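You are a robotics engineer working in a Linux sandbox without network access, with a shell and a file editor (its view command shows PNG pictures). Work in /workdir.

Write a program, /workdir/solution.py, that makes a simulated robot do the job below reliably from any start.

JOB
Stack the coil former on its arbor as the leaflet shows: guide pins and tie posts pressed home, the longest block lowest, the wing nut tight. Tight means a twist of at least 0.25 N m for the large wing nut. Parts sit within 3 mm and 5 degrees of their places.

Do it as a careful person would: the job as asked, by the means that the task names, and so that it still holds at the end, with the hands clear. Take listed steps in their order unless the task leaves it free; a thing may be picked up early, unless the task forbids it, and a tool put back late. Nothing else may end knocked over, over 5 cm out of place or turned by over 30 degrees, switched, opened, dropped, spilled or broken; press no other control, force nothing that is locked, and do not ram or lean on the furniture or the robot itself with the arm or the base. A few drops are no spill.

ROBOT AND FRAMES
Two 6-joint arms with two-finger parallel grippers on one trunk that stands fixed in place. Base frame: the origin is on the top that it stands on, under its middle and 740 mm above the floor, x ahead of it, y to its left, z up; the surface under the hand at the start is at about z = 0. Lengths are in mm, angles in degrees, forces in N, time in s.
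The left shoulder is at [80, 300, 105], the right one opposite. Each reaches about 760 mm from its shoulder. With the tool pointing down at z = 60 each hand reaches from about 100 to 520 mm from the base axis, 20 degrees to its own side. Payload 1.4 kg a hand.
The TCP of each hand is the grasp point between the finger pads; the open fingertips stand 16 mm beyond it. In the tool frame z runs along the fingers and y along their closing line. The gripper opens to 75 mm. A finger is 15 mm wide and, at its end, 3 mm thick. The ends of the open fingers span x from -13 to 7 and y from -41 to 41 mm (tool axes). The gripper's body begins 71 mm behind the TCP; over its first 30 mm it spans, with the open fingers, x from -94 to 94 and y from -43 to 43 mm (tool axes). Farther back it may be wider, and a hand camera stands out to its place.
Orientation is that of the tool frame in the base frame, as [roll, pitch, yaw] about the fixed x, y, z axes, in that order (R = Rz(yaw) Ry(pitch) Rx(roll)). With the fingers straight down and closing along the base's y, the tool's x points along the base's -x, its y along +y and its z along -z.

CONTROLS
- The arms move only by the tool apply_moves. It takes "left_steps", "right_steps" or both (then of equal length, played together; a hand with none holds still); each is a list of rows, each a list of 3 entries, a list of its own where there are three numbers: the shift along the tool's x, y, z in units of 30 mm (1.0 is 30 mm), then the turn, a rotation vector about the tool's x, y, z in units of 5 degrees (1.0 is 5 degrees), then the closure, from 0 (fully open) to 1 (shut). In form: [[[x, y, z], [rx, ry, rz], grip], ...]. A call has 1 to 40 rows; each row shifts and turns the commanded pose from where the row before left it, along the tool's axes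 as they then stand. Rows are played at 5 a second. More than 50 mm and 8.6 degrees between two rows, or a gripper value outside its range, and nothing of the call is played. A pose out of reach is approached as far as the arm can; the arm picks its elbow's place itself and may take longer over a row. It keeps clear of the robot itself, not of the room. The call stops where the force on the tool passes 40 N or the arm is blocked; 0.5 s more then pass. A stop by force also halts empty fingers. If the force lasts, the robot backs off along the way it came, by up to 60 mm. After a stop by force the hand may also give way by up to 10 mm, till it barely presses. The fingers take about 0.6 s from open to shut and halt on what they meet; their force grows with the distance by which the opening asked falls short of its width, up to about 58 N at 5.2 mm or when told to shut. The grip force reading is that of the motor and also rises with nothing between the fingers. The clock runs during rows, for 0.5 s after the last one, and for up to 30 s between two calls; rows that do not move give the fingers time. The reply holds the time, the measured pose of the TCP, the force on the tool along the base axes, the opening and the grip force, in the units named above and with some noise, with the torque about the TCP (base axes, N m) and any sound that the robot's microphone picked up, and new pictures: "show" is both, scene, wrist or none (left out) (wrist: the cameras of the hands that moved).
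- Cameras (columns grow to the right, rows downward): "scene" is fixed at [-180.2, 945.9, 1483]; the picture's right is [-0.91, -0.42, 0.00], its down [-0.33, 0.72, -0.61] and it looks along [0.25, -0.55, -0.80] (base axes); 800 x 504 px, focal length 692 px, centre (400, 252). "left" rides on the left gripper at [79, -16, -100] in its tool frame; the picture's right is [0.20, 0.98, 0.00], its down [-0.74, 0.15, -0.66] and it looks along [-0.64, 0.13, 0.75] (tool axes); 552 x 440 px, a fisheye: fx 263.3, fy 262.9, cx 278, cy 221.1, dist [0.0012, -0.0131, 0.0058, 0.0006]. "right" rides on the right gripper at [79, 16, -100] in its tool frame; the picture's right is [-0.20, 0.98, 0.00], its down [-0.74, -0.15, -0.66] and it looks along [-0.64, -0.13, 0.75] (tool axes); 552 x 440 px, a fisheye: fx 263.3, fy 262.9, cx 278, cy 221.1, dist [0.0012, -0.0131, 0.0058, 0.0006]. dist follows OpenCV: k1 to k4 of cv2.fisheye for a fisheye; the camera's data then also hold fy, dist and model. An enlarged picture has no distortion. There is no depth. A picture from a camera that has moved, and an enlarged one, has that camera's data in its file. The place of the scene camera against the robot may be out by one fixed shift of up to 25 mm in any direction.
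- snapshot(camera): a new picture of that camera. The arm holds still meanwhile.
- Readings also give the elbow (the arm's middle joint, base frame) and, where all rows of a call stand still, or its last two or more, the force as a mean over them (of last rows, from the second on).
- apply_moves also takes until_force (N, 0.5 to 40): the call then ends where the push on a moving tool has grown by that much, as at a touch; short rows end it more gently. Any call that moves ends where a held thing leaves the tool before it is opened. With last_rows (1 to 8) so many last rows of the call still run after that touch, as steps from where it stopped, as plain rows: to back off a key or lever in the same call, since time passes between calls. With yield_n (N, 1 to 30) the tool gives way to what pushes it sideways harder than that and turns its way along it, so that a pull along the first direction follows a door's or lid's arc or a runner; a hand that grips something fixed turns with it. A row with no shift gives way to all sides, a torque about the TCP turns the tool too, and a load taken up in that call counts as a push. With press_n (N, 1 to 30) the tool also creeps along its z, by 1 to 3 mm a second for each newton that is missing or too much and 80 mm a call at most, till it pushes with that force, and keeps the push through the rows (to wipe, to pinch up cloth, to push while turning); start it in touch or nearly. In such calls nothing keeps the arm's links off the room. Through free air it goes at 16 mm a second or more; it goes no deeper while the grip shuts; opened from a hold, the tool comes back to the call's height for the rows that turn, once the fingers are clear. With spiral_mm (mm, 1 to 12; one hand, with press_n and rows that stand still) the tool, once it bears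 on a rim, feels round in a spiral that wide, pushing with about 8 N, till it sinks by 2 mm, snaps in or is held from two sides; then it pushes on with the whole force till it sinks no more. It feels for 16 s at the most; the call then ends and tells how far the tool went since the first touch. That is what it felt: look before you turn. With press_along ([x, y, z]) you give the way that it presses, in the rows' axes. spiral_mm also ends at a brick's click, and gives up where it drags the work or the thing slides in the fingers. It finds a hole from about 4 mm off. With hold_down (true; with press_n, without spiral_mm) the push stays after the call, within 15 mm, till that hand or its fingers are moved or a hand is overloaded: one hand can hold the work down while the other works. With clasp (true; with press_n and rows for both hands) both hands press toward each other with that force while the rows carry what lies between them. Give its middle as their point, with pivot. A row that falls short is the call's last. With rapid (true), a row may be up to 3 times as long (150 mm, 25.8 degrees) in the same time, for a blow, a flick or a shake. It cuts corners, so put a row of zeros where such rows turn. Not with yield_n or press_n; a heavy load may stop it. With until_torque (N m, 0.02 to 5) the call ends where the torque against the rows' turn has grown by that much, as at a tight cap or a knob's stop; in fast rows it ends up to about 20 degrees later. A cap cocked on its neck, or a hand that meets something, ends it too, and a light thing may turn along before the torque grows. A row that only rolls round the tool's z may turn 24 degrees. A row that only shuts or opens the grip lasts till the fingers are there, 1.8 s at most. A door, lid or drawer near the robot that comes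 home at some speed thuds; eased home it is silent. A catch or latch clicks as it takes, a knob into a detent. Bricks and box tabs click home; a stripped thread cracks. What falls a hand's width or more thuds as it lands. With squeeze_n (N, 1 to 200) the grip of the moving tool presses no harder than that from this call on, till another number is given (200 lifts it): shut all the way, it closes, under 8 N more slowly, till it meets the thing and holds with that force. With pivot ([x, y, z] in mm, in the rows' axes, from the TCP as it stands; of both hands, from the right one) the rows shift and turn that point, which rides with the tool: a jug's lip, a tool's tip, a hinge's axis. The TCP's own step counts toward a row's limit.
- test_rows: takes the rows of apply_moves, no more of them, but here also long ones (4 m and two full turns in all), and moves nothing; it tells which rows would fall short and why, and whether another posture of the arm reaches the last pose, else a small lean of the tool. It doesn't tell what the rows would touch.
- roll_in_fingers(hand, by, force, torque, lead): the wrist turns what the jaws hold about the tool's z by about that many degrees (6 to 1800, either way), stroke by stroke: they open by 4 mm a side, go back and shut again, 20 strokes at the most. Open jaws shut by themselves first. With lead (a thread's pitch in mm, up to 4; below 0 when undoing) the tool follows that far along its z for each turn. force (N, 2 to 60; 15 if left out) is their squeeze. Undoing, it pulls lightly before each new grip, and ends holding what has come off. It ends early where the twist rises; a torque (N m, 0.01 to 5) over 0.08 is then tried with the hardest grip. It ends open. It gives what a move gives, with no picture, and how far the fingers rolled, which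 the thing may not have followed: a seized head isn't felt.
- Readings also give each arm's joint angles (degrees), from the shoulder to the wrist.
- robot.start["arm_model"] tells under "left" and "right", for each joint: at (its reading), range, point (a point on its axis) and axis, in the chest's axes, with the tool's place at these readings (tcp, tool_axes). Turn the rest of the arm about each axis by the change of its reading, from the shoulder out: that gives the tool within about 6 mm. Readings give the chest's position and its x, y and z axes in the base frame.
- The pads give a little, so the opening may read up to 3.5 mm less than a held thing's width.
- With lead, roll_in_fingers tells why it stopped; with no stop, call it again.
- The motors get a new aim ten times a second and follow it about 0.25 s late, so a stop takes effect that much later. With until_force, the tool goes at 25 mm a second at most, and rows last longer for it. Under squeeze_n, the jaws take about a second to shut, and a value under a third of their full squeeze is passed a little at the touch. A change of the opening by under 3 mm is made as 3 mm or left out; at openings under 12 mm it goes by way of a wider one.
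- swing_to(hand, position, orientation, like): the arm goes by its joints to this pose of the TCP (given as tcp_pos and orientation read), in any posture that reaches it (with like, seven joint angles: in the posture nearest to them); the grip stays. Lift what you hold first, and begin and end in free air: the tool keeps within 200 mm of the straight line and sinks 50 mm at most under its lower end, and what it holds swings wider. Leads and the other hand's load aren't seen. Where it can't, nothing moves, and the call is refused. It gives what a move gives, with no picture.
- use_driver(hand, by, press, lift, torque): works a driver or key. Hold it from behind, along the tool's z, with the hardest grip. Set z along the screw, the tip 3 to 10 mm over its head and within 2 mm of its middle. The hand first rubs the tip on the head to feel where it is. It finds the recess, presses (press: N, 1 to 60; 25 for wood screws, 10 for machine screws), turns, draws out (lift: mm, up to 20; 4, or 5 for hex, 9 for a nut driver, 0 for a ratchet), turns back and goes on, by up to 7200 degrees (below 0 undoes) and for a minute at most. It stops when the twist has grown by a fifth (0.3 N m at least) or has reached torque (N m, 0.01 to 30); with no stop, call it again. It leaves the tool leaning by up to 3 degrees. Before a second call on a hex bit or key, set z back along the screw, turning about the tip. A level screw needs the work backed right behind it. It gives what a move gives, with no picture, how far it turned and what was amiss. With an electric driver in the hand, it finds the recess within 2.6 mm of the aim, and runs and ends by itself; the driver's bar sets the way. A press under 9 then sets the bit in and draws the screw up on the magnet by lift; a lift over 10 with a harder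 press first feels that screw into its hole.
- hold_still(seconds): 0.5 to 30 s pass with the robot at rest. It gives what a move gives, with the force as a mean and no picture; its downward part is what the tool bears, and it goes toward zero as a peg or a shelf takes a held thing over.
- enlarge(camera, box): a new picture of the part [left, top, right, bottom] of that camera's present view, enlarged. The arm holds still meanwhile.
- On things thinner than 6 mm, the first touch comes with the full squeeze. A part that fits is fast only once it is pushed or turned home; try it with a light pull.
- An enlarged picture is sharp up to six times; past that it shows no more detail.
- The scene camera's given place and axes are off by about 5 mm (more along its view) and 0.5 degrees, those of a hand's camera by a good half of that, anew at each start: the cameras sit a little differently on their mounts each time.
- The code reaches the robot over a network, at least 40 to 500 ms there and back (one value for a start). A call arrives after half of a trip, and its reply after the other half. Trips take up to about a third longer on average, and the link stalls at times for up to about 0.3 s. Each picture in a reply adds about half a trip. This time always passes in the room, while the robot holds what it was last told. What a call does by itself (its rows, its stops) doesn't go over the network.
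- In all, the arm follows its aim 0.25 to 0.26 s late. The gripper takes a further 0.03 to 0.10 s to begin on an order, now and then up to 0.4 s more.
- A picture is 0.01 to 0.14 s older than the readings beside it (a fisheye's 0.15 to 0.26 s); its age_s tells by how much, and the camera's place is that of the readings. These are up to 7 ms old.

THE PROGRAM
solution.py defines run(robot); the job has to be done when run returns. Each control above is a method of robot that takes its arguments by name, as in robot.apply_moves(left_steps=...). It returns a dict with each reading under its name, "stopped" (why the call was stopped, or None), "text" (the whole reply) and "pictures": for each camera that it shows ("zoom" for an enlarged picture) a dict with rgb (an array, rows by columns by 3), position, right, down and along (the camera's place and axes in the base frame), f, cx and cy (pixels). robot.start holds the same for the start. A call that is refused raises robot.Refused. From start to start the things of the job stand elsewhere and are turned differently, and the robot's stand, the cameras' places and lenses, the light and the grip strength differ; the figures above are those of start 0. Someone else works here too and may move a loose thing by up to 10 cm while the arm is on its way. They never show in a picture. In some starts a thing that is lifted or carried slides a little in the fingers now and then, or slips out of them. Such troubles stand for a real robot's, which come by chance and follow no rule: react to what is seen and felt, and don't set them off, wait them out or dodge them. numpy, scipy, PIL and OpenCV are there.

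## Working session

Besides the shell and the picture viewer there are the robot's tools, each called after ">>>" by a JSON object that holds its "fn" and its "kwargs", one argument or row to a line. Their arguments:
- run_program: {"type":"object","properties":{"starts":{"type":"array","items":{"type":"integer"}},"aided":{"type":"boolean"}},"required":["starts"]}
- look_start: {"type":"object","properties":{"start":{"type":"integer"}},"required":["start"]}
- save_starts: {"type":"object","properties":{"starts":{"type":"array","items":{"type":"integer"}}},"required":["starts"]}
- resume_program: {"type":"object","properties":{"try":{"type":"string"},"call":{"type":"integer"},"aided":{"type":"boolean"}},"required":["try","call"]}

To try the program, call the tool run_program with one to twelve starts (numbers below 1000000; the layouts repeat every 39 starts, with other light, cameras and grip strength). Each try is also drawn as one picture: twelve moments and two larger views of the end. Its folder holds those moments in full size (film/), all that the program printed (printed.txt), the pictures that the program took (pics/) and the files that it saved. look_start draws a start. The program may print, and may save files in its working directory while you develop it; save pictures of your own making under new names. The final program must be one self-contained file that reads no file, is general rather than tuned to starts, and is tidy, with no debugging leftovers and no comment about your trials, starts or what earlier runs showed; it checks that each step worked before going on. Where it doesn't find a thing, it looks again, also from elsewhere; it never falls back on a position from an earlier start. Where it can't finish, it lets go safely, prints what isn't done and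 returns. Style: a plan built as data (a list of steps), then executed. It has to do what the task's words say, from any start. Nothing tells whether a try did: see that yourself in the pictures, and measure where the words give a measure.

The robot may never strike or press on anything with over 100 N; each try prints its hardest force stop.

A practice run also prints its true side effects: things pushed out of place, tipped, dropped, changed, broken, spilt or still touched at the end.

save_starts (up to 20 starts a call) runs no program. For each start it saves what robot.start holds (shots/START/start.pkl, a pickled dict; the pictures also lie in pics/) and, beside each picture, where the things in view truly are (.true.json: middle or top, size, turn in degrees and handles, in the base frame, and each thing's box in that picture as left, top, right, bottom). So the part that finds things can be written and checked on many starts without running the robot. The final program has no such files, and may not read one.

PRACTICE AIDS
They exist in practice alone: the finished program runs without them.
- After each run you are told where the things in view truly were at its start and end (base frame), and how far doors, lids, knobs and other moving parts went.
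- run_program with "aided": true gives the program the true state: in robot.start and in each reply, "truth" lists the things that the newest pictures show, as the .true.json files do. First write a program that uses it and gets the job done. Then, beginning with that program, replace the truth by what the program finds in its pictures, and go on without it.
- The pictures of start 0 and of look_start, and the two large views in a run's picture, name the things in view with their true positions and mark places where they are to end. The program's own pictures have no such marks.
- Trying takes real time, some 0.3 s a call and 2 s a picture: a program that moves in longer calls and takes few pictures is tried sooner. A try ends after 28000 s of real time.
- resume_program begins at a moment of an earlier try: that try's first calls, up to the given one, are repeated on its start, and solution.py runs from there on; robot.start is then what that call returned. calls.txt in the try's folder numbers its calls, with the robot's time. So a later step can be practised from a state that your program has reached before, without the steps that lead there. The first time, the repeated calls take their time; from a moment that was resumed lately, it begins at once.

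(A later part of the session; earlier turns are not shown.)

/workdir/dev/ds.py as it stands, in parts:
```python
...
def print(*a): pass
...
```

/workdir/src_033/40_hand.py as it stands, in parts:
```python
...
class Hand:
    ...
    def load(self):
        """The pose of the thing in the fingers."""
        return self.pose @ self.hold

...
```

```bash
cd /workdir; rm -f tmp/EXPERIMENT; for d in runs/037_*; do echo "== ${d: -3} dips@pins=$(grep -c 'dip 98.0 11' $d/notes.txt)"; grep -h "LEAN\|PREVENT\|Setback\|nudge\|put down" $d/notes.txt | sed 's/\.0\b//g; s/  */ /g; s/ [0-9]*s / /' | cut -c1-130; done
```

```text
== 510 dips@pins=1
80 LEANED -20 90 [ 0.8 2.5 -1. ]
107 LEANED 20 135 [-2. 2.1 1.6]
109 PREVENT 1
115 LEAN [0.7 0.7] 0.75 [-1.7 0.3] 0.65 arbor [0.83] true [([385, -154], 1), ([384, -114], 1)]
123 nudge left [ 3. -0.2 0.1] left [-0.4 0.2 -1.2] w 4.5
130 LEAN [0.8 0.9] 0.78 [ 0.3 -0.2] 0.7 arbor [0.88] true [([385, -154], 1), ([385, -115], 0)]
== 514 dips@pins=4
149 LEANED -20 270 [-0.6 -0.6 0.9]
177 LEANED 20 315 [ 1.7 -2.4 -1.1]
179 PREVENT 0
185 LEAN [ 1.6 -1.5] 0.8 [ 0.2 -1. ] 0.78 arbor [0.9] true [([385, -106], 1), ([386, -66], 1)]
206 Setback: the plate does not go on.
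214 put down at [120. -80. 3.]
219 LEAN [ 2.6 -2.4] 0.74 [ 0.8 -0.3] 0.81 arbor [0.88] true [([385, -105], 0), ([386, -67], 2)]
230 nudge left [-1.7 2.5 0.2] left [-0.5 -0.3 -0.9] w 4.7
236 LEAN [ 0.3 -0.2] 0.77 [ 0.7 -0.2] 0.83 arbor [0.87] true [([385, -105], 0), ([385, -65], 0)]
== 517 dips@pins=8
113 LEANED -20 90 [ 0.1 2.2 -0.3]
118 Setback: the guide pin lies otherwise than it did.
142 Setback: the left arm was stopped: stopped in row 4 (left hand): the arm was blocked; the commanded pose is now the measured o
189 LEANED 20 225 [-1.8 -2. 1.2]
191 PREVENT 0
197 LEAN [-0.1 -0.3] 0.74 [-1.7 -2. ] 0.66 arbor [0.87] true [([385, 45], 0), ([384, 84], 2)]
218 Setback: the plate does not go on.
239 Setback: the plate does not go on.
247 put down at [200. 160. 1.]
252 LEAN [0.1 0.1] 0.83 [ 0.3 -3.2] 0.76 arbor [0.87] true [([385, 45], 0), ([385, 83], 2)]
260 nudge left [-0.8 3.6 -0.2] left [ 0.3 0.2 -0. ] w 4.3
266 LEAN [0.1 0.2] 0.8 [1.2 1.3] 0.79 arbor [0.88] true [([385, 45], 0), ([385, 85], 1)]
274 nudge left [-1.7 -1.9 0.2] left [-0.2 -0. -0.1] w 4.7
280 LEAN [0.1 0.1] 0.81 [-0.5 -0.2] 0.77 arbor [0.88] true [([385, 45], 0), ([384, 85], 0)]
== 521 dips@pins=1
92 LEANED -20 0 [ 2.3 0.2 -0.1]
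121 LEANED 20 270 [ 0.3 -2. 0.6]
123 PREVENT 1
129 LEAN [1.6 0.1] 0.77 [ 0.7 -1.3] 0.72 arbor [0.86] true [([386, 45], 1), ([385, 84], 1)]
137 nudge right [-1.4 0. 0.2] left [0.3 0.3 0.2] w 4.7
148 nudge left [-1. 1.6 -0.3] left [-0.3 0.2 0.6] w 4.7
154 LEAN [0.8 0.1] 0.76 [0.6 0.5] 0.76 arbor [0.87] true [([385, 45], 0), ([385, 85], 0)]
== 525 dips@pins=8
96 LEANED -20 90 [ 0.1 1.8 -0. ]
124 LEANED 20 225 [-2.1 -2.3 0.8]
126 PREVENT 0
132 LEAN [0.2 0.7] 0.78 [-1.5 -2.9] 0.78 arbor [0.89] true [([385, -55], 0), ([384, -17], 2)]
159 Setback: the plate does not go on.
186 Setback: the plate does not go on.
195 put down at [120. 80. 1.]
200 LEAN [0. 0.3] 0.8 [ 0.3 -2.7] 0.78 arbor [0.91] true [([385, -55], 0), ([385, -17], 2)]
210 nudge left [-1.1 3.1 -0. ] left [ 0.6 -0.1 0. ] w 4.5
216 LEAN [0. 0.3] 0.85 [-0. 0.2] 0.78 arbor [0.91] true [([385, -55], 0), ([385, -15], 0)]
== 530 dips@pins=1
102 Setback: the guide pin does not go into its hole.
125 LEANED -20 180 [-2.5 -0.1 2. ]
152 LEANED 20 135 [-0.6 1.9 1.4]
154 PREVENT 1
161 LEAN [0.6 0.8] 0.76 [-1.4 -0.3] 0.78 arbor [0.86] true [([334, -5], 1), ([335, 36], 1)]
170 nudge right [ 2.1 0.4 -0.2] left [-0.3 0.5 -0.5] w 4.5
176 LEAN [0.5 0.7] 0.78 [-0.1 0.4] 0.75 arbor [0.86] true [([335, -5], 0), ([335, 36], 1)]
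== 537 dips@pins=1
103 LEANED -20 315 [ 2. -2.1 0.1]
131 LEANED 20 225 [-2. -2.3 0.6]
133 PREVENT 0
139 LEAN [ 1.2 -0.8] 0.77 [-0.7 -0.8] 0.74 arbor [0.88] true [([335, -56], 1), ([335, -16], 1)]
== 539 dips@pins=4
84 LEANED -20 135 [-1.9 1.8 0.2]
90 Setback: the guide pin lies otherwise than it did.
129 LEANED 20 0 [ 2.6 0.2 -4.4]
131 PREVENT 0
137 LEAN [-0.4 0.5] 0.72 [-1. 4.9] 0.74 arbor [0.88] true [([334, -4], 0), ([334, 38], 3)]
158 Setback: the plate does not go on.
166 put down at [ 200. -160. 1.]
171 LEAN [-0.3 0.1] 0.71 [-0.1 2.8] 0.71 arbor [0.87] true [([335, -4], 0), ([334, 37], 2)]
181 nudge left [-0.9 -2.8 0.3] left [ 0.1 -0.6 0.3] w 4.7
188 LEAN [0.2 0.5] 0.72 [ 0.8 -0.9] 0.7 arbor [0.87] true [([335, -4], 0), ([335, 35], 1)]
== 540 dips@pins=1
131 LEANED -20 135 [-1. 1.9 1.4]
136 Setback: the guide pin lies otherwise than it did.
164 LEANED 20 45 [1.9 0.6 0.5]
166 PREVENT 1
172 LEAN [2.2 0.9] 0.78 [-0.2 0.8] 0.75 arbor [0.84] true [([385, 45], 0), ([386, 85], 1)]
182 nudge left [-3.4 -1.2 0.1] left [0.5 0. 0.2] w 4.6
188 LEAN [0.5 0.2] 0.7 [0.1 0.8] 0.67 arbor [0.84] true [([385, 45], 0), ([385, 85], 0)]
== 541 dips@pins=0
85 LEANED -20 315 [ 1.5 -1.8 -1.7]
129 Setback: the guide pin does not go into its hole.
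170 Setback: the guide pin does not go into its hole.
206 Setback: the guide pin does not go into its hole.
243 Setback: the guide pin does not go into its hole.
280 Setback: the guide pin does not go into its hole.
== 543 dips@pins=4
79 LEANED -20 135 [-1.6 1.6 0.1]
102 LEANED 20 0 [ 2.2 0.3 -0.2]
104 PREVENT 0
110 LEAN [-1.2 1.1] 0.7 [2.7 0.5] 0.76 arbor [0.92] true [([384, -105], 1), ([386, -65], 2)]
150 Setback: the plate does not go on.
== 545 dips@pins=1
91 LEANED -20 0 [2.5 0.5 0.4]
115 LEANED 20 270 [ 0.8 -2.5 0.4]
117 PREVENT 0
123 LEAN [ 1.2 -1.8] 0.82 [1. 0.1] 0.82 arbor [0.87] true [([385, 145], 1), ([385, 184], 1)]
```

```bash
cd /workdir; sed -n '1,400p' runs/037_start541/notes.txt | sed 's/\.0\b//g; s/  */ /g' | awk '$1>=85 && $1<=175' | cut -c1-190
```

```text
85 176s LEANED -20 315 [ 1.5 -1.8 -1.7]
87 180s MARK 1
87 180s choose guide pin right 8 lean 60 [-9. -9. 94.] at [ 417. -248. 57.]
90 187s again 0.75 [-0. 2. -1.3 -1.1 1.5 0. ]
94 195s load 0.86 [ 0.2 -0.3 -0.4 -0.2 -1. 0.6] w 5.1
94 195s placing 7 low -10
98 207s load 0.93 [-0.1 0. -0.3 0. 0. 0. ] w 5.1 at [-3. 2.1 24.2 -0.1 0.3 0.3] F 0.3
99 211s dip 0 5 [ 1.2 -0.2 -1.5 0. -0.2 0. ] F 0.8
101 211s load 0.94 [ 0.7 -0.1 3.1 0.3 0.1 0.2] w 5.1 at [ 3. 1.3 -3.8 -0. -0.1 -0.3] F 0.8
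102 215s dip 0 5 [-0.7 1.2 -3.3 -0. 0.2 0.1] F 0.8
104 215s load 0.96 [-2.6 -0. 0.4 0.4 -0.4 0.3] w 5.1 at [ 0.4 3.6 -1.8 0.3 -0.1 -0.4] F 0.8
104 215s rub 3
108 225s load 0.96 [ 0.4 0.1 -0.8 -0.1 3.8 0.2] w 4.8 at [-7.6 -4.6 -2.7 -2.5 3.7 0. ] F 0
109 229s dip 0 5 [ 1.6 0.7 -4.2 0.2 -0.5 0.3] F 1
111 229s load 0.88 [ 0.6 -0.1 2.9 0.1 0.6 0.3] w 4.8 at [ 1.8 1.9 -6. -0.1 0.1 0.1] F 1
112 233s dip 0 5 [-1.9 2.3 -3.2 0.4 0.6 0.3] F 0
114 233s load 0.92 [-4. -0.2 1.4 0.6 -0.2 0.2] w 4.8 at [ 0.1 3.7 -0.3 0.5 0.4 -0.3] F 0
114 233s rub 3
118 242s load 0.87 [ 0. -0. 3.5 0.6 -0.1 0.3] w 4.8 at [ 1.2 2.2 -3.2 0.2 0.3 -0.5] F 1.4
119 246s dip 0 5 [ 1. 1.1 -3.1 0.4 -0.1 -0.2] F 1.2
121 246s load 0.96 [-2.5 -0. 1.8 0.6 0.6 0.4] w 4.8 at [ 1.9 1.3 -2. 0. 0.3 -0.9] F 1.2
122 250s dip 0 5 [-1.9 2.9 -1.9 0.7 0.4 -0. ] F -0.1
124 250s load 0.96 [ 0.6 0.1 -1.7 -0.3 5.8 0.5] w 4.8 at [-10.3 -6. -3.9 -3.2 4.6 -0.1] F -0.1
124 250s rub 3
129 265s load 0.96 [-1.9 -0.2 2.7 0.4 -0.3 0.2] w 4.8 at [-1.2 5.1 -2.9 0.5 0.5 -0.1] F 0.4
129 265s Setback: the guide pin does not go into its hole.
131 267s load 0.91 [-1.1 -0.1 -2. 0.1 -0.4 0.1] w 4.8
131 267s placing 15 low -10
136 281s load 0.79 [-0.4 0.4 -3.2 -0.3 0.5 -0.3] w 4.8 at [-3.2 -1. 27.2 -0.3 0.1 0.4] F 0.29
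137 286s dip 0 5 [ 0.6 0.1 -1.1 0.2 -0.4 0.2] F 3.1
139 286s load 0.94 [-1.3 0. 1.9 0.1 0.7 0.4] w 4.8 at [ 1.4 1.5 -0.7 -0.1 0.4 -0. ] F 3.1
140 289s dip 0 5 [ 0.8 1.9 -0.9 0.5 -0.2 -0.3] F 1.3
142 289s load 0.9 [ 1.3 -0.1 2.6 0.3 0.7 -0.1] w 4.8 at [ 1.5 1.8 -3.2 -0.1 0.1 -0.5] F 1.3
142 289s rub 3
146 299s load 0.94 [-2.3 -0.1 -0. 0.2 0.3 0.1] w 4.8 at [ 1.8 1.4 -3.2 -0.5 -0.1 -0. ] F -0.7
147 302s dip 0 5 [ 2.1 1.9 -0.4 0.4 -0.2 0. ] F 1.3
149 302s load 0.86 [-1.8 0. 1.3 -0. 2.8 0.5] w 4.8 at [-1.8 0.3 -0.5 -1.3 1.9 -0.2] F 1.3
149 302s rub 3
153 313s load 0.9 [ 0.7 -0.4 2.7 0.5 0.4 0.2] w 4.8 at [ 1.8 1.5 -4.5 -0.6 -0. -0.1] F 1
154 317s dip 0 5 [-0.7 3.6 -0.7 0.8 0.2 0.1] F 1.3
156 317s load 0.78 [ 2.2 0.1 -1.3 -0.1 0.5 0.1] w 4.8 at [-4.8 1.1 -3.1 0.5 0.6 0.1] F 1.3
156 317s rub 3
160 327s load 0.9 [-0. -0.1 3. 0.3 0.2 0.1] w 4.8 at [ 1.8 1.3 -7.4 -0.7 -0.1 0.1] F 0.6
161 331s dip 0 5 [-0.5 1.4 -3.2 0.2 0.1 0.3] F 0.9
163 331s load 0.77 [ -3. 0.5 -10.6 -0.4 -1. -0.3] w 4.8 at [-7.4 -5.8 3.2 0.9 -0.7 0.9] F 0.9
164 335s dip 0 5 [-2.3 4.8 2. 1.5 0.2 0. ] F 2.2
166 335s load 0.84 [-0.5 -0.1 3.3 0. 1.1 -0.1] w 4.8 at [0.2 3.9 1.4 0.6 0.8 0. ] F 2.2
166 335s rub 3
170 345s load 0.85 [ 5.7 0.5 -5.5 -0.3 -6.3 -0.6] w 4.8 at [-0.7 1.5 0.5 4.3 -4.9 0.8] F 0.5
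170 345s Setback: the guide pin does not go into its hole.
171 345s load 0.85 [ 0.5 0.1 -0.1 -0. -0.1 -0.1] w 4.8
171 345s placing 14 low -10
```

View /workdir/runs/037_start541/film.png

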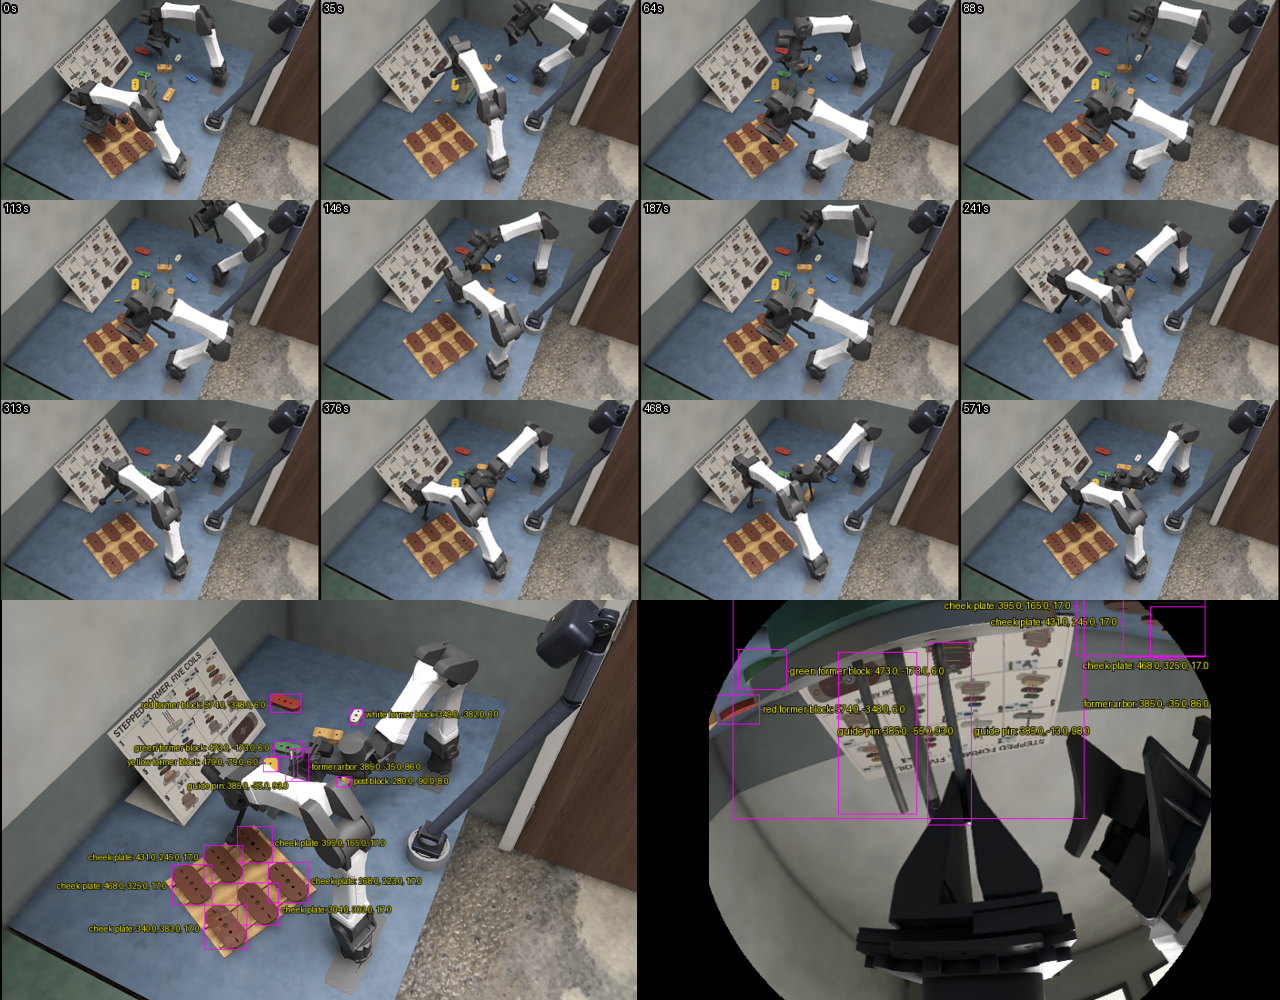

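```bash
cd /workdir; cat src/80_handling.py | sed -n 1,150p; ls runs | grep start541; grep -h "arbor" runs/037_start541/notes.txt | head -5 | cut -c1-200; cat dev/dbg.py
```

```text
# ---------------------------------------------------------------------------------------------------- handling

IN_HAND = (2, 0.7, 2, 1, 4, 1)          # how far a held thing may be from where it was, in the tool frame
POOR = -15.0                            # a grip that rates lower is worth a detour


class Handler(World):
    """Takes parts up and brings them to the arbor."""

    def spare(self, kind):
        """The things of this kind that are known and not yet in place."""
        return [thing for thing in self.all(kind) if thing.pose is not None and not thing.placed]

    def holder(self):
        return next((hand for hand in self.hands if hand.held), None)

    def depth(self, step, pose):
        """How far past the step's rim a part at this pose has gone onto the arbor; zero if it is elsewhere."""
        x, y, z = where(inverse(self.arbor.pose @ shift(step.x)) @ pose)
        return max(step.rim - z, 0.0) if math.hypot(x, y) < 8 and z > step.home - 8 else 0.0

    @contextlib.contextmanager
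    def foreseeing(self, steps):
        """Plan as if these steps were done."""
        parts = [Thing(step.kind, self.arbor.pose @ shift(step.x, 0, step.home), True) for step in steps]
        self.things += parts
        try:
            yield
        finally:
            self.things = [thing for thing in self.things if thing not in parts]

    def choose(self, step):
        """The best grip on a part for this step, of those that also suit the arbor."""
        things = [thing for thing in self.spare(step.kind) if self.depth(step, thing.pose)] or self.spare(step.kind)
        whim = np.random.default_rng(self.setbacks)
        options = []
        for hand in self.hands:
            space = self.room(hand, things)
            options += [(plan_placing(space, self.arbor.pose, step, grip).rating - norm(where(grip)[:2]) / 3
                         + whim.uniform(0, 3 * self.setbacks), hand, grip) for grip in step.kind.grips]
        spaces = {(hand, thing): picking_space(self, hand, thing, [thing]) for hand in self.hands for thing in things}
        best = Grasp(-np.inf)
        for rating, hand, grip in sorted(options, key=lambda option: -option[0]):
            for thing in things if rating + 15 > best.rating else ():
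                grasp = plan_picking(spaces[hand, thing], thing, grip, max(ABOVE, self.depth(step, thing.pose) + 10))
                grasp.rating += rating - norm(thing.middle - arm_base(hand.side)) / 40
                best = max(best, grasp, key=lambda grasp: grasp.rating)
        return best

    def look_again(self, hand, thing):
        """Bring a loose thing's pose up to date from close by; it is lost if it should show and doesn't."""
        view, blockers = self.closeup(hand, thing.middle, 170), self.blockers(thing)
        if thing.kind is PIN and thing.pose[Z, Z] > 0.9:
            found = self.locate_pin(thing.pose, view, blockers, 9)
        else:
            found = self.locate(thing.kind, thing.pose, view, blockers, 0.48)
        if not found and view.expect(thing.kind.shape, thing.pose, blockers)[3] < 0.6:
            return
        if not found:
            self.mislay(thing)
            raise Setback(f"the {thing.kind.name} is no longer where it was")
        thing.pose = found.pose

    def mislay(self, thing):
        """Forget where a thing is; with a pin that stood in its block, also the block and the other pin."""
        block = self.all(PIN_BLOCK)[0]
        self.last_seen = thing.middle
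        if thing.kind is PIN and block.pose is not None and norm(where(thing.pose) - where(block.pose)) < 32:
            for each in (block, *self.spare(PIN)):
                each.pose = None
        thing.pose = None

    def hover(self, grasp):
        """Look at the thing from above its grip; returns the tool's pose for the grip."""
        if grasp.hand is None:
            raise Setback("the part does not lie where it can be gripped")
        hand, thing, kind = grasp.hand, grasp.thing, grasp.thing.kind
        self.park(hand.partner)
        planned = thing.pose @ grasp.grip
        self.go(hand, hand.model.joints(shift(z=ABOVE) @ planned), grasp.opening)
        self.look_again(hand, thing)
        tools = thing.pose @ spins(kind) @ grasp.grip
        tool = tools[np.argmin(abs(tools - planned)[:, :3, :3].sum((1, 2)))]
        if strides(np.array([planned, tool]))[0] > 40 or norm(where(tool) - where(planned)) > 10 + 2 * self.setbacks:
            raise Setback(f"the {kind.name} lies otherwise than it did")
        return tool

    def shove(self, grasp):
        """Push a thing along the table with the shut fingertips."""
        hand, thing, tool = grasp.hand, grasp.thing, self.hover(grasp)
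        hand.prepare_grip(0)
        hand.line(shift(z=20) @ tool, tool, pace=GENTLE, free=False)
        push = deflection(hand.joints, hand.side, (0, 0, -5 * thing.kind.is_flat), where(tool))
        if (hand.pose - tool)[Z, 3] < 8:
            thing.pose, tool = grasp.shove @ [thing.pose, tool]
            hand.line(tool, pace=GENTLE, free=False, strain=push)
        hand.line(shift(z=ABOVE) @ tool, free=False)
        hand.grip(grasp.opening)
        self.look_again(hand, thing)

    def seize(self, grasp):
        """Go down to the thing and shut the fingers on it."""
        hand, thing, lane = grasp.hand, grasp.thing, self.hover(grasp)
        tool = lane @ shift(*grasp.sidestep)
        hand.line(*shift(z=(20, 15, 15)) @ [lane, lane, tool], tool, pace=GENTLE, free=not any(grasp.sidestep))
        if norm(where(hand.pose) - where(tool)) > 1.8:
            hand.line(tool)
        hand.grip(0)
        if not thing.kind.width - 4.5 < hand.opening < (grasp.width + grasp.opening) / 2:
            hand.prepare_grip(grasp.opening)
            hand.line(shift(z=ABOVE) @ tool)
            self.mislay(thing)
            raise Setback(f"the fingers did not close well on the {thing.kind.name}")
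        hand.held, hand.hold, hand.snapped = thing, inverse(tool) @ thing.pose, False
        return hand

    def slide(self, hand, start, rise):
        """Move the load straight up or down from a pose, in stages so that the arm is not wound up if it catches;
        returns whether it got there."""
        for stage in np.linspace(0, rise, math.ceil(abs(rise) / 22) + 1)[1:]:
            tool = shift(z=stage) @ start @ inverse(hand.hold)
            for _ in range(3):
                hand.line(tool, pace=GENTLE, free=False, rest=0)
                self.check_grip(hand)
                if (tool - hand.pose)[Z, 3] * np.sign(rise) < 7:
                    break
                hand.relax()
                hand.line(shift(z=-28 * np.sign(rise)) @ tool, pace=GENTLE, free=False, rest=0)
            else:
                return False
        return True

    def lift(self, hand, step):
        """Raise the load off the table, or off the arbor, and see how it sits in the fingers."""
        depth = self.depth(step, hand.load)
        if depth and not self.slide(hand, hand.load, depth + 10):
            self.let_go(hand)
            raise Setback(f"the {step.kind.name} sticks on the arbor")
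        if bottom(step.kind, hand.load) < 35:
            hand.line(shift(z=ABOVE) @ hand.pose)
        self.sight_load(hand)

    def check_grip(self, hand):
        if hand.has_dropped:
            raise Setback(f"the {hand.held.kind.name} slipped out of the fingers")

    def true_view(self, hand, point, span, frame):
        """An enlarged view whose pose is corrected by the arbor: first with all that is on it, then by itself."""
        view, arbor = self.closeup(hand, point, span), self.arbor.pose
        placed = [thing for thing in self.things if thing.placed and thing.kind is not NUT]
036_start541
037_start541

# ---- dev tracing
def _wrap(cls,name,after):
    f=getattr(cls,name)
    def g(s,*a,**k):
        r=f(s,*a,**k);after(s,r,*a,**k);return r
    setattr(cls,name,g)
def _lean(g): return round(float(np.degrees(np.arccos(np.clip(-g[2,2],-1,1)))*np.sign(-g[2,0] or 1)))
_wrap(Handler,'choose',lambda s,r,st:r.hand and print('choose',st.kind.name,r.hand.name,round(r.rating),'lean',_lean(r.grip),where(r.grip).round(),'at',r.thing.middle.round()))
_wrap(Handler,'put_down',lambda s,r,h,p:print('put down at',where(p).round()))
_wrap(Handler,'shove',lambda s,r,g:print('shoved',g.thing.kind.name,g.thing.middle.round()))
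SEAT=[np.eye(4)]
_mo=Handler.move_out
def _move_out(s,g,*a):
    if g.hand: T=g.thing.pose@g.grip;print('move out',g.thing.kind.name,g.hand.name,round(g.rating),'at',g.thing.middle.round(),'w',g.width,g.opening,'side',np.round(g.sidestep),'tilt',round(np.degrees(np.arccos(np.clip(-T[2,2],-1,1)))),'roll',round(np.degrees(np.arcsin(T[2,1]))),'skew',round(np.degrees(np.arcsin(min(1,abs(T[:3,1]@g.thing.pose[:3,g.thing.kind.long_axis]))))))
    _mo(s,g,*a)
Handler.move_out=_move_out
_rub=rub
def rub(h,seat,r): print('  rub',r);_rub(h,seat,r)
_dip=dip
def dip(h,seat,rim,depth,sway):
    _dip(h,seat,rim,depth,sway);print('  dip',rim,depth,untwist(inverse(seat)@h.load).round(1),'F',h.force[2])
_fo=Hand.follow
def _follow(s,path,pace=TRAVEL,free=True,strain=0.0,**o):
    try: _fo(s,path,pace,free,strain,**o)
    finally:
        if s.closure==1 and not s.held: print('  torque',s.torque,'yaw',yaw_of(s.pose,Y).round(1),'w',s.opening,'F',s.force.round())
Hand.follow=_follow
def _fetched(s,r,st): SEAT[0]=r[1].seat;print('placing',round(r[1].rating),'low',r[1].low)
_wrap(Handler,'fetch',_fetched)
_fit=fit;LAST=[]
def fit(*a,**k):
    F=_fit(*a,**k);LAST.append((a[0],F));return F
def _sup(shape): return round(float(max([F.support for sh,F in LAST if sh is shape],default=0)),2)
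_sl=Handler.sight_load
def _sight_load(s,h,watched=False):
    old=h.hold;sh=h.held.kind.shape;LAST.clear()
    try: _sl(s,h,watched)
    finally: print('  load',_sup(sh),untwist(h.hold@inverse(old)).round(1),'w',h.opening,*(('at',untwist(inverse(SEAT[0])@h.pose@h.hold).round(1),'F',h.force[2]) if watched else ()))
Handler.sight_load=_sight_load
_la=Handler.look_again
def _look_again(s,h,t):
    old=t.pose;LAST.clear()
    try: _la(s,h,t)
    finally: print('  again',_sup(t.kind.shape),t.pose is not None and untwist(inverse(old)@t.pose).round(1))
Handler.look_again=_look_again
_ss=Builder.sight_seated
def _sight_seated(s,t,seat,*a,**k):
    LAST.clear()
    try: return _ss(s,t,seat,*a,**k)
    finally: print('  seated',_sup(t.kind.shape),t.pose is not None and untwist(inverse(seat)@t.pose).round(1))
Builder.sight_seated=_sight_seated
_co=carry_out
def carry_out(b,st):
    k=[s is st for s in ASSEMBLY]
    if True in k: mark(b,str(k.index(True)))
    elif st is CLEARING[0]: mark(b,'c')
    _co(b,st)
def save_world(w,name='world.pkl'):
    pickle.dump(dict(things=[(t.kind.name,t.pose) for t in w.things],placed=[t.placed for t in w.things],errors=[h.model.errors for h in w.hands],
      sightings=[w.calibration.sightings[h] for h in w.hands],floor=w.floor,bench=w.bench,last_seen=w.last_seen,
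      hands=[dict(aim=h.aim,joints=h.joints,extra_trail=h.extra_trail,closure=h.closure,balance=h.balance,mount=h.model.mount,hold=h.hold,held=h.held and w.things.index(h.held),first=dict(h.first_picture,rgb=h.first_picture['rgb']*0)) for h in w.hands]),open(name,'wb'))
def load_world(cls,robot,path):
    D=pickle.load(open(path,'rb'));K={k.name:k for k in globals().values() if isinstance(k,Kind)}
    st=dict(robot.start);st['pictures']={n:dict(d['first'],rgb=d['first']['rgb']+1) for n,d in zip(('left','right'),D['hands'])};robot.start=st
    w=cls(robot);w.things=[Thing(K[k],p,pl) for (k,p),pl in zip(D['things'],D['placed'])];w.arbor=w.calibration.arbor=w.things[0];w.floor=D['floor'];w.bench=D['bench'];w.last_seen=D.get('last_seen')
    for h,d,e,s in zip(w.hands,D['hands'],D['errors'],D['sightings']):
        h.model.errors=e;h.model.mount=d['mount'];w.calibration.sightings[h]=s;h.held=d['held'] and w.things[d['held']]
        for k in('aim','joints','extra_trail','closure','balance','hold'): setattr(h,k,d.get(k,getattr(h,k)))
    return w
def mark(w,tag):
    save_world(w,f'state_{tag}.pkl');save_world(w);print('MARK',tag)
_lp=Builder.leaning_pins
def _leaning(s):
    LAST.clear();r=_lp(s);A=s.arbor.pose;F=[f for sh,f in LAST if sh is PIN.shape];out=[]
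    for part in(F[:25],F[25:]):
        f=best_of(part);out+=[((f.pose[:2,2]-A[:2,2])*98).round(1),round(float(f.support),2)]
    print('LEAN',*out,'arbor',[round(float(f.support),2) for sh,f in LAST if sh is not PIN.shape][-1:],'true',[(t['centre'][:2],t.get('tilt',0)) for t in REC.log[-1][2].get('truth') or [] if t['name']=='guide pin'])
    return r
Builder.leaning_pins=_leaning
_nu=nudge
def nudge(h,tool): p=h.pose;_nu(h,tool);print('  nudge',h.name,where(tool-p).round(1),'left',where(h.pose-tool).round(1),'w',h.opening)
```

```bash
cd /workdir; sed -n 146,282p src/80_handling.py; grep -h "Setback\|LEAN" runs/036_start541/notes.txt | cut -c1-150;  sed 's/\.0\b//g; s/  */ /g' runs/037_start541/notes.txt | awk '$1<86' | cut -c1-170
```

```text
    def true_view(self, hand, point, span, frame):
        """An enlarged view whose pose is corrected by the arbor: first with all that is on it, then by itself."""
        view, arbor = self.closeup(hand, point, span), self.arbor.pose
        placed = [thing for thing in self.things if thing.placed and thing.kind is not NUT]
        slack, depths = 3.5, (0, -9, 9)
        view.doubt = np.diag(np.repeat((slack, 0.4), 3) ** 2)
        for parts, tilt in ((placed, 0.01), ([], 0.4)):
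            shape = assembled(*((part.kind, *where(inverse(arbor) @ part.pose)[::2].round()) for part in parts))
            blockers, spread = self.blockers(self.arbor, *parts), np.repeat((slack, tilt), 3)
            guesses = align(shape, shift(*np.outer(view.pose[:3, Z], depths)) @ arbor, 2.7 * slack, [view], blockers)
            found = best_of(fit(shape, arbor, frame, spread, [view], blockers, guess=guess) for guess in guesses)
            if found.support > 0.4:
                correction, slack, depths = arbor @ inverse(found.pose), 0.8, (0,)
                view.pose = correction @ view.pose
                view.doubt = inverse(found.rows.T @ found.rows + np.diag(1 / spread ** 2)) + 0.3 ** 2 * np.eye(6)
                hand.model.offset = hand.model.offset + where(correction @ frame - frame)
        return view

    def sight_load(self, hand, watched=False):
        """See how the thing sits in the fingers; with the other hand watching, against the arbor."""
        self.check_grip(hand)
        kind = hand.held.kind
        middle = carry(hand.load, kind.shape.middle)
        views = ([self.true_view(each, middle, 150, hand.pose) for each in self.hands] if watched
                 else [self.closeup(hand, middle, 150)])
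        fits, blockers = [], self.blockers(hand.held)
        for slack, enough in ((1, 0.6), (3, 0.4)):
            tilts = np.arange(-4 * slack, 4 * slack + 1) * 70 / kind.shape.radius
            rolls = np.arange(1 - slack, slack) * 10 if kind is NUT else (0,)
            depths = (0,) if watched or kind is NUT else np.arange(1 - slack, slack, 2) * 3
            guesses = [shift(*views[0].pose[:3, Z] * depth) @ hand.pose @ turn(Y, tilt) @ hand.hold @ turn(Z, roll)
                       for tilt in tilts[abs(tilts) < 12 * slack] for roll in rolls for depth in depths]
            spread = np.multiply(IN_HAND, [slack, 1, slack, len(rolls), slack, len(rolls)])
            fits.append(join(kind.shape, hand.load, hand.pose, spread, views, guesses, 3 * slack, blockers))
            found = best_of(fits)
            if found.support > enough:
                hand.hold = inverse(hand.pose) @ found.pose
                return
        raise Setback(f"the {kind.name} does not show well in the fingers")

    def withdraw(self, hand, distance=55.0):
        """Take the open fingers away from what they are round: upward or backward, whichever has more room."""
        space, ways = Space(self, hand, floor=0), []
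        for share in np.linspace(0, 1, 5):
            way = unit((1 - share) * np.array([0, 0, 1.0]) - share * hand.pose[:3, Z])
            path = hand.model.joints(shift(*np.outer(way, np.linspace(0, distance, 8)[1:])) @ hand.pose)
            path = path[np.minimum.accumulate(leeway(path)) > 1]
            gaps = np.array([space.clearance(joints, hand.opening) for joints in path])
            ways.append((np.where(gaps < 2, 20 * (gaps - 2), 5 + gaps.clip(max=10)).sum(), path))
        hand.follow([hand.joints, *max(ways, key=lambda way: way[0])[1]], SLOW)

    def let_go(self, hand):
        thing = hand.held
        thing.pose, hand.held = hand.load, None
        hand.prepare_grip(min(hand.opening + 14, OPEN))
        return thing

    def put_down(self, hand, pose):
        thing, tool = hand.held, pose @ inverse(hand.hold)
        self.park(hand.partner)
        self.go(hand, hand.model.joints(shift(z=ABOVE) @ tool))
        self.check_grip(hand)
        hand.line(shift(z=-2) @ tool, pace=GENTLE, free=False)
        self.let_go(hand).pose = shift(z=-bottom(thing.kind, pose)) @ pose
        hand.line(shift(z=ABOVE) @ tool)
        self.look_again(hand, thing)

    def move_out(self, grasp, step, earlier=()):
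        """Lay a part where it can be gripped well for its step, also once the earlier steps are done."""
        if grasp.shove is not None:
            return self.shove(grasp)
        hand = self.seize(grasp)
        hand.line(shift(z=ABOVE) @ hand.pose)
        self.check_grip(hand)
        with self.foreseeing(earlier):
            pose = plan_regrasp(self, hand, step)
        self.put_down(hand, pose)

    def move_in_time(self, step, earlier):
        """Move the step's parts away from the arbor if the earlier steps would leave little room to grip them."""
        if self.holder():
            self.put_down(self.holder(), plan_regrasp(self, self.holder(), step))
        if self.lost(step.kind):
            raise Setback(f"the {step.kind.name} is not found")
        for thing in self.spare(step.kind):
            if norm(thing.middle - where(self.arbor.pose)) < 220:
                with self.foreseeing(earlier):
                    later = plan_moving(self, thing).rating
                now = plan_freeing(self, thing) if later < CRAMPED else Grasp(later)
                if now.rating > later + 2:
                    self.move_out(now, step, earlier)

    def make_room(self, step, grasp):
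        """Move a part for this step into the open if that is much easier than this grasp; returns whether it was."""
        lying = [thing for thing in self.spare(step.kind) if thing.middle[Z] < 40]
        rough = max((plan_freeing(self, thing) for thing in lying), key=lambda way: way.rating, default=grasp)
        if rough.rating > grasp.rating + 25:
            self.move_out(rough, step)
            return True
        if grasp.hand is None and lying:
            self.mislay(lying[0])
            raise Setback(f"no {step.kind.name} lies within reach")
        return False

    def fetch(self, step):
        """Get the step's part into a hand that can seat it; returns the hand and how."""
        for _ in range(5):
            hand = self.holder()
            if hand is None:
                grasp = self.choose(step)
                if grasp.rating < POOR and self.make_room(step, grasp):
                    continue
                hand = self.seize(grasp)
            self.lift(hand, step)
            placing = plan_placing(self.room(hand), self.arbor.pose, step, inverse(hand.hold))
            if placing.seat is not None:
                return hand, placing
            self.put_down(hand, plan_regrasp(self, hand, step))
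        raise Setback(f"the {step.kind.name} was not got into a good grip")

    def watch(self, hand, target, postures):
        """Put the other hand's camera where it sees the target from another side than this hand's does.

        This hand is going to take the postures, the first of them while it is watched.
        """
        watcher = hand.partner
        tool = hand.model.tool(postures[0])
        own = unit(target - where(tool @ hand.model.lens()))
        blockers = self.bodies() + [(hand.shape, shift(z=rise) @ tool, 3) for rise in (-3, 15)]
        space = Space(self, watcher, others=[hand.joints, *postures])
        steep = (30, 48, 14)[self.setbacks % 3]
        posture = space.vantage(target, (180, 215, 250, 300), lambda joints, sight: (
            abs(steepness(sight) - steep) + 50 * abs(sight @ own) + 0.05 * norm(joints - watcher.joints)), blockers)
        self.go(watcher, posture, OPEN)


83 186s LEANED -20 315 [ 1.2 -1.8  8.4]
111 245s LEANED 20 135 [-0.8  0.6 -0.3]
119 267s LEAN [ 0.8 -1.3] 0.73 [-0.   0.2] 0.72 arbor [0.9] true [([385.0, -56.0], 1), ([385.0, -15.0], 0)]
54 116s MARK 0
54 116s choose guide pin right 15 lean 50 [-9. -9. 93.] at [ 369. -269. 56.]
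57 128s again 0.75 [-0.4 2.8 -1.3 -2. 1.8 0. ]
61 135s load 0.97 [ 0.6 -0.5 -0.4 -0.3 -1.2 0.6] w 4.8
61 135s placing 12 low -10
65 143s load 1 [ 1.2 0.2 -0.5 0.2 -1.3 -0.3] w 4.8 at [ 2.8 3.1 25.4 0.9 -1.5 0.1] F -1.12
66 146s dip 0 5 [ 3.1 1. -1.9 0.2 -0.6 0.1] F 0.7
68 146s load 0.98 [-0.4 0.1 0.4 -0.1 -0.2 0. ] w 4.8 at [ 4. 2. -1.6 0.3 -0.7 0.2] F 0.7
69 150s dip 0 5 [ 2.7 -0.3 -2.9 -0. -0.3 -0.1] F 0.5
71 150s load 0.98 [ 3.5 0.6 -4. -0.1 0.4 0.1] w 4.8 at [-3.4 -4.5 -3. -0.2 0. -0.1] F 0.5
71 150s rub 3
75 160s load 0.96 [-0.3 0. -0.2 0.1 0. 0.1] w 4.8 at [ 0.3 -2.3 -2.6 -0.3 0.1 -0.3] F -0.2
76 163s dip 0 5 [ 2.4 0.3 -2.8 0.2 -0.3 0.1] F 1.2
78 163s load 0.94 [-0.1 -0. -0.4 0.1 0. 0.2] w 4.8 at [-0.1 0.8 -2.6 0.2 -0.2 -0.1] F 1.2
79 166s HEARD snap
85 176s LEANED -20 315 [ 1.5 -1.8 -1.7]
```

```bash
cd /workdir; cat dev/ps.py; cat dev/harness.py; ls runs/037_start541 runs/037_start541/pics | head -150 | tr '\n' ' '
```

```text
"""ps.py RUN cols width first last [step] -> tmp/s.png, by picture number"""
import glob,cv2,sys,os,json,numpy as np
run,cols,w=sys.argv[1],int(sys.argv[2]),int(sys.argv[3])
fs={int(os.path.basename(f).split('_')[0]):f for f in glob.glob(f'/workdir/runs/{run}/pics/*.png')}
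ns=[int(x) for x in sys.argv[4].split(',')] if ',' in sys.argv[4] else range(*map(int,sys.argv[4:]))
ims=[]
for n in ns:
    if n<0: n+=max(fs)+1
    if n not in fs: continue
    im=cv2.resize(cv2.imread(fs[n]),(w,w),interpolation=cv2.INTER_AREA);j=json.load(open(fs[n][:-3]+'json'))
    cv2.putText(im,f"{n} {j.get('time_s',j.get('t',''))}",(3,14),0,0.45,(0,255,255),1);ims.append(im)
while len(ims)%cols: ims.append(ims[0]*0)
cv2.imwrite('/workdir/tmp/s.png',np.vstack([np.hstack(ims[i:i+cols]) for i in range(0,len(ims),cols)]))

# ---- dev harness (not part of the final program)
import pickle, time, traceback, builtins, os
np.set_printoptions(precision=2, suppress=True, linewidth=200)
WALL_LIMIT = globals().get('WALL_LIMIT', 1500)
class TimeUp(BaseException): pass
class Recorder:
    def __init__(s, robot):
        s._r = robot; s.Refused = robot.Refused; s.start = robot.start; s.log = [('start', {}, s.slim(robot.start))]; s.t = robot.start['t']; s.t0 = time.time()
    def slim(s, r):
        r = dict(r); r['pictures'] = {k: {a: b for a, b in p.items() if a != 'rgb'} for k, p in (r.get('pictures') or {}).items()}
        r['wall'] = time.time()
        return r
    def __getattr__(s, name):
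        def call(**k):
            if time.time() - s.t0 > WALL_LIMIT or os.path.exists('/workdir/tmp/STOP'): raise TimeUp()
            try: r = getattr(s._r, name)(**k)
            except s.Refused as e:
                s.log.append((name, k, 'REFUSED ' + str(e))); print('REFUSED', name, e); raise
            s.log.append((name, k, s.slim(r))); s.t = r.get('t', s.t)
            if r.get('stopped'): print('STOPPED', r['stopped'][:90])
            if r.get('heard'): print('HEARD', r['heard'])
            if len(s.log) % 50 == 0: pickle.dump(s.log, open('log.pkl', 'wb'))
            return r
        return call
NOTES = []
def print(*a):
    NOTES.append('%d %.0fs ' % (len(REC.log) - 1, REC.t) + ' '.join(str(x) for x in a))
    with open('notes.txt', 'a') as f: f.write(NOTES[-1] + '\n')
_run = run
def run(robot):
    global REC
    REC = Recorder(robot); t0 = time.time(); c0 = time.process_time()
    try: _run(REC)
    except TimeUp: print('TIME UP')
    except Exception: print(traceback.format_exc()); builtins.print('CRASH')
    finally:
        pickle.dump(REC.log, open('log.pkl', 'wb'))
        builtins.print(NOTES[-1][:160] if NOTES else '', '| setbacks', sum('Setback' in n for n in NOTES), '| wall', round(time.time() - t0), 'cpu', round(time.process_time() - c0))
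runs/037_start541: calls.txt film film.png log.pkl notes.txt pics printed.txt solution.py state_0.pkl state_1.pkl world.pkl  runs/037_start541/pics: 000_left.json 000_left.png 000_right.json 000_right.png 000_scene.json 000_scene.png 006_left.json 006_left.png 008_left.json 008_left.png 011_left.json 011_left.png 014_left.json 014_left.png 016_left.json 016_left.png 019_left.json 019_left.png 022_left.json 022_left.png 026_right.json 026_right.png 029_right.json 029_right.png 032_right.json 032_right.png 035_right.json 035_right.png 038_right.json 038_right.png 040_right.json 040_right.png 043_right.json 043_right.png 046_right.json 046_right.png 047_zoom.json 047_zoom.png 048_zoom.json 048_zoom.png 049_zoom.json 049_zoom.png 050_zoom.json 050_zoom.png 051_zoom.json 051_zoom.png 052_zoom.json 052_zoom.png 053_zoom.json 053_zoom.png 055_zoom.json 055_zoom.png 056_zoom.json 056_zoom.png 058_right.json 058_right.png 060_zoom.json 060_zoom.png 061_zoom.json 061_zoom.png 062_zoom.json 062_zoom.png 066_left.json 066_left.png 067_zoom.json 067_zoom.png 068_zoom.json 068_zoom.png 069_zoom.json 069_zoom.png 073_zoom.json 073_zoom.png 078_zoom.json 078_zoom.png 082_zoom.json 082_zoom.png 083_zoom.json 083_zoom.png 086_zoom.json 086_zoom.png 087_zoom.json 087_zoom.png 089_zoom.json 089_zoom.png 090_zoom.json 090_zoom.png 094_zoom.json 094_zoom.png 095_zoom.json 095_zoom.png 097_zoom.json 097_zoom.png 098_zoom.json 098_zoom.png 113_zoom.json 113_zoom.png 117_zoom.json 117_zoom.png 121_zoom.json 121_zoom.png 122_zoom.json 122_zoom.png 124_zoom.json 124_zoom.png 125_zoom.json 125_zoom.png 128_zoom.json 128_zoom.png 129_zoom.json 129_zoom.png 132_zoom.json 132_zoom.png 133_zoom.json 133_zoom.png 136_zoom.json 136_zoom.png 137_zoom.json 137_zoom.png 139_zoom.json 139_zoom.png 140_zoom.json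 140_zoom.png 144_zoom.json 144_zoom.png 145_zoom.json 145_zoom.png 147_zoom.json 147_zoom.png 148_zoom.json 148_zoom.png 150_zoom.json 150_zoom.png 151_zoom.json 151_zoom.png 156_zoom.json 156_zoom.png 
```

```bash
cd /workdir; for f in runs/037_start541/pics/1[2-9]*_zoom.json; do python3 -c "
import json,sys;j=json.load(open('$f'));print('$f'[-13:-10],j.get('time_s',j.get('t')),end=' | ')"; done; echo; python3 - <<'E'
import pickle,numpy as np
L=pickle.load(open('/workdir/runs/037_start541/log.pkl','rb'))
for i,(n,k,r) in enumerate(L):
    if 95<i<175 and isinstance(r,dict) and r.get('truth'):
        print(i,round(r.get('t',0)),[(t['centre'],t.get('tilt')) for t in r['truth'] if t['name']=='guide pin'])
E
```

```text
121 None | 122 None | 124 None | 125 None | 128 None | 129 None | 132 None | 133 None | 136 None | 137 None | 139 None | 140 None | 144 None | 145 None | 147 None | 148 None | 150 None | 151 None | 156 None | 157 None | 159 None | 164 None | 165 None | 167 None | 168 None | 170 None | 171 None | 175 None | 176 None | 178 None | 179 None | 182 None | 184 None | 186 None | 187 None | 190 None | 191 None | 194 None | 195 None | 197 None | 198 None | 
96 207 [([385.0, -56.0, 93.0], 1), ([381.0, -10.0, 128.0], 1)]
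97 0 [([385.0, -56.0, 93.0], 1), ([381.0, -10.0, 128.0], 1)]
98 0 [([385.0, -56.0, 93.0], 1), ([381.0, -10.0, 128.0], 1)]
99 211 [([385.0, -56.0, 93.0], 1), ([381.0, -15.0, 102.0], 1)]
100 0 [([385.0, -56.0, 93.0], 1), ([381.0, -15.0, 102.0], 1)]
101 0 [([385.0, -56.0, 93.0], 1), ([381.0, -15.0, 102.0], 1)]
102 215 [([385.0, -56.0, 93.0], 1), ([379.0, -11.0, 103.0], 1)]
103 0 [([385.0, -56.0, 93.0], 1), ([379.0, -11.0, 103.0], 1)]
104 0 [([385.0, -56.0, 93.0], 1), ([380.0, -11.0, 102.0], 2)]
105 223 [([385.0, -56.0, 93.0], 1), ([376.0, -11.0, 102.0], 1)]
106 225 [([385.0, -56.0, 93.0], 1), ([376.0, -11.0, 102.0], 1)]
107 0 [([385.0, -56.0, 93.0], 1), ([376.0, -11.0, 102.0], 1)]
108 0 [([385.0, -56.0, 93.0], 1), ([376.0, -11.0, 102.0], 1)]
109 229 [([385.0, -56.0, 93.0], 1), ([380.0, -13.0, 101.0], 5)]
110 0 [([385.0, -56.0, 93.0], 1), ([380.0, -13.0, 101.0], 5)]
111 0 [([385.0, -56.0, 93.0], 1), ([380.0, -13.0, 101.0], 5)]
112 233 [([385.0, -56.0, 93.0], 1), ([378.0, -11.0, 103.0], 5)]
113 0 [([385.0, -56.0, 93.0], 1), ([378.0, -11.0, 103.0], 5)]
114 0 [([385.0, -56.0, 93.0], 1), ([378.0, -10.0, 103.0], 5)]
115 241 [([385.0, -56.0, 93.0], 1), ([374.0, -11.0, 102.0], 5)]
116 242 [([385.0, -56.0, 93.0], 1), ([374.0, -11.0, 102.0], 5)]
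117 0 [([385.0, -56.0, 93.0], 1), ([374.0, -11.0, 102.0], 5)]
118 0 [([385.0, -56.0, 93.0], 1), ([374.0, -11.0, 102.0], 5)]
119 246 [([385.0, -56.0, 93.0], 0), ([372.0, -11.0, 102.0], 6)]
120 0 [([385.0, -56.0, 93.0], 0), ([372.0, -11.0, 102.0], 6)]
121 0 [([385.0, -56.0, 93.0], 0), ([372.0, -11.0, 102.0], 6)]
122 250 [([385.0, -56.0, 93.0], 0), ([370.0, -8.0, 102.0], 6)]
123 0 [([385.0, -56.0, 93.0], 0), ([370.0, -8.0, 102.0], 6)]
124 0 [([385.0, -56.0, 93.0], 0), ([370.0, -8.0, 102.0], 6)]
125 260 [([385.0, -56.0, 93.0], 0), ([375.0, -8.0, 101.0], 11)]
126 263 [([385.0, -56.0, 93.0], 0), ([375.0, -8.0, 101.0], 11)]
127 265 [([385.0, -56.0, 93.0], 0), ([375.0, -8.0, 101.0], 11)]
128 0 [([385.0, -56.0, 93.0], 0), ([375.0, -8.0, 101.0], 11)]
129 0 [([385.0, -56.0, 93.0], 0), ([375.0, -8.0, 101.0], 11)]
130 267 [([385.0, -56.0, 93.0], 0), ([376.0, -6.0, 114.0], 11)]
131 0 [([385.0, -56.0, 93.0], 0), ([376.0, -7.0, 114.0], 11)]
132 273 [([385.0, -56.0, 93.0], 0), ([375.0, -7.0, 114.0], 11)]
133 275 [([385.0, -56.0, 93.0], 0), ([372.0, -13.0, 128.0], 11)]
134 281 [([385.0, -56.0, 93.0], 0), ([372.0, -13.0, 128.0], 11)]
135 0 [([385.0, -56.0, 93.0], 0), ([372.0, -13.0, 128.0], 11)]
136 0 [([385.0, -56.0, 93.0], 0), ([372.0, -13.0, 128.0], 11)]
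137 286 [([385.0, -55.0, 93.0], 0), ([376.0, -15.0, 100.0], 11)]
138 0 [([385.0, -55.0, 93.0], 0), ([376.0, -15.0, 100.0], 11)]
139 0 [([385.0, -55.0, 93.0], 0), ([376.0, -15.0, 100.0], 11)]
140 289 [([385.0, -55.0, 93.0], 0), ([374.0, -14.0, 99.0], 12)]
141 0 [([385.0, -55.0, 93.0], 0), ([374.0, -14.0, 99.0], 12)]
142 0 [([385.0, -55.0, 93.0], 0), ([374.0, -14.0, 99.0], 12)]
143 298 [([385.0, -55.0, 93.0], 0), ([374.0, -15.0, 97.0], 13)]
144 299 [([385.0, -55.0, 93.0], 0), ([374.0, -15.0, 97.0], 13)]
145 0 [([385.0, -55.0, 93.0], 0), ([374.0, -15.0, 97.0], 13)]
146 0 [([385.0, -55.0, 93.0], 0), ([374.0, -15.0, 97.0], 13)]
147 302 [([385.0, -55.0, 93.0], 0), ([372.0, -14.0, 100.0], 13)]
148 0 [([385.0, -55.0, 93.0], 0), ([372.0, -14.0, 100.0], 13)]
149 0 [([385.0, -55.0, 93.0], 0), ([372.0, -14.0, 100.0], 13)]
150 312 [([385.0, -55.0, 93.0], 0), ([371.0, -15.0, 97.0], 15)]
151 313 [([385.0, -55.0, 93.0], 0), ([371.0, -15.0, 97.0], 15)]
152 0 [([385.0, -55.0, 93.0], 0), ([371.0, -15.0, 97.0], 15)]
153 0 [([385.0, -55.0, 93.0], 0), ([371.0, -15.0, 97.0], 15)]
154 317 [([385.0, -55.0, 93.0], 0), ([368.0, -12.0, 100.0], 16)]
155 0 [([385.0, -55.0, 93.0], 0), ([368.0, -12.0, 100.0], 16)]
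156 0 [([385.0, -55.0, 93.0], 0), ([368.0, -12.0, 100.0], 16)]
157 326 [([385.0, -55.0, 93.0], 0), ([370.0, -15.0, 97.0], 16)]
158 327 [([385.0, -55.0, 93.0], 0), ([370.0, -15.0, 97.0], 16)]
159 0 [([385.0, -55.0, 93.0], 0), ([370.0, -15.0, 97.0], 16)]
160 0 [([385.0, -55.0, 93.0], 0), ([370.0, -15.0, 97.0], 16)]
161 331 [([385.0, -55.0, 93.0], 0), ([366.0, -14.0, 101.0], 17)]
162 0 [([385.0, -55.0, 93.0], 0), ([366.0, -14.0, 101.0], 17)]
163 0 [([385.0, -55.0, 93.0], 0), ([366.0, -14.0, 101.0], 17)]
164 335 [([385.0, -55.0, 93.0], 0), ([377.0, -13.0, 100.0], 16)]
165 0 [([385.0, -55.0, 93.0], 0), ([377.0, -13.0, 100.0], 16)]
166 0 [([385.0, -55.0, 93.0], 0), ([377.0, -13.0, 100.0], 16)]
167 344 [([385.0, -55.0, 93.0], 0), ([372.0, -13.0, 100.0], 17)]
168 345 [([385.0, -55.0, 93.0], 0), ([372.0, -13.0, 100.0], 17)]
169 0 [([385.0, -55.0, 93.0], 0), ([372.0, -13.0, 100.0], 17)]
170 0 [([385.0, -55.0, 93.0], 0), ([372.0, -13.0, 100.0], 17)]
171 0 [([385.0, -55.0, 93.0], 0), ([372.0, -13.0, 100.0], 17)]
172 352 [([385.0, -55.0, 93.0], 0), ([372.0, -13.0, 100.0], 17)]
173 354 [([385.0, -55.0, 93.0], 0), ([377.0, -12.0, 126.0], 10)]
174 359 [([385.0, -55.0, 93.0], 0), ([377.0, -13.0, 126.0], 10)]
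```

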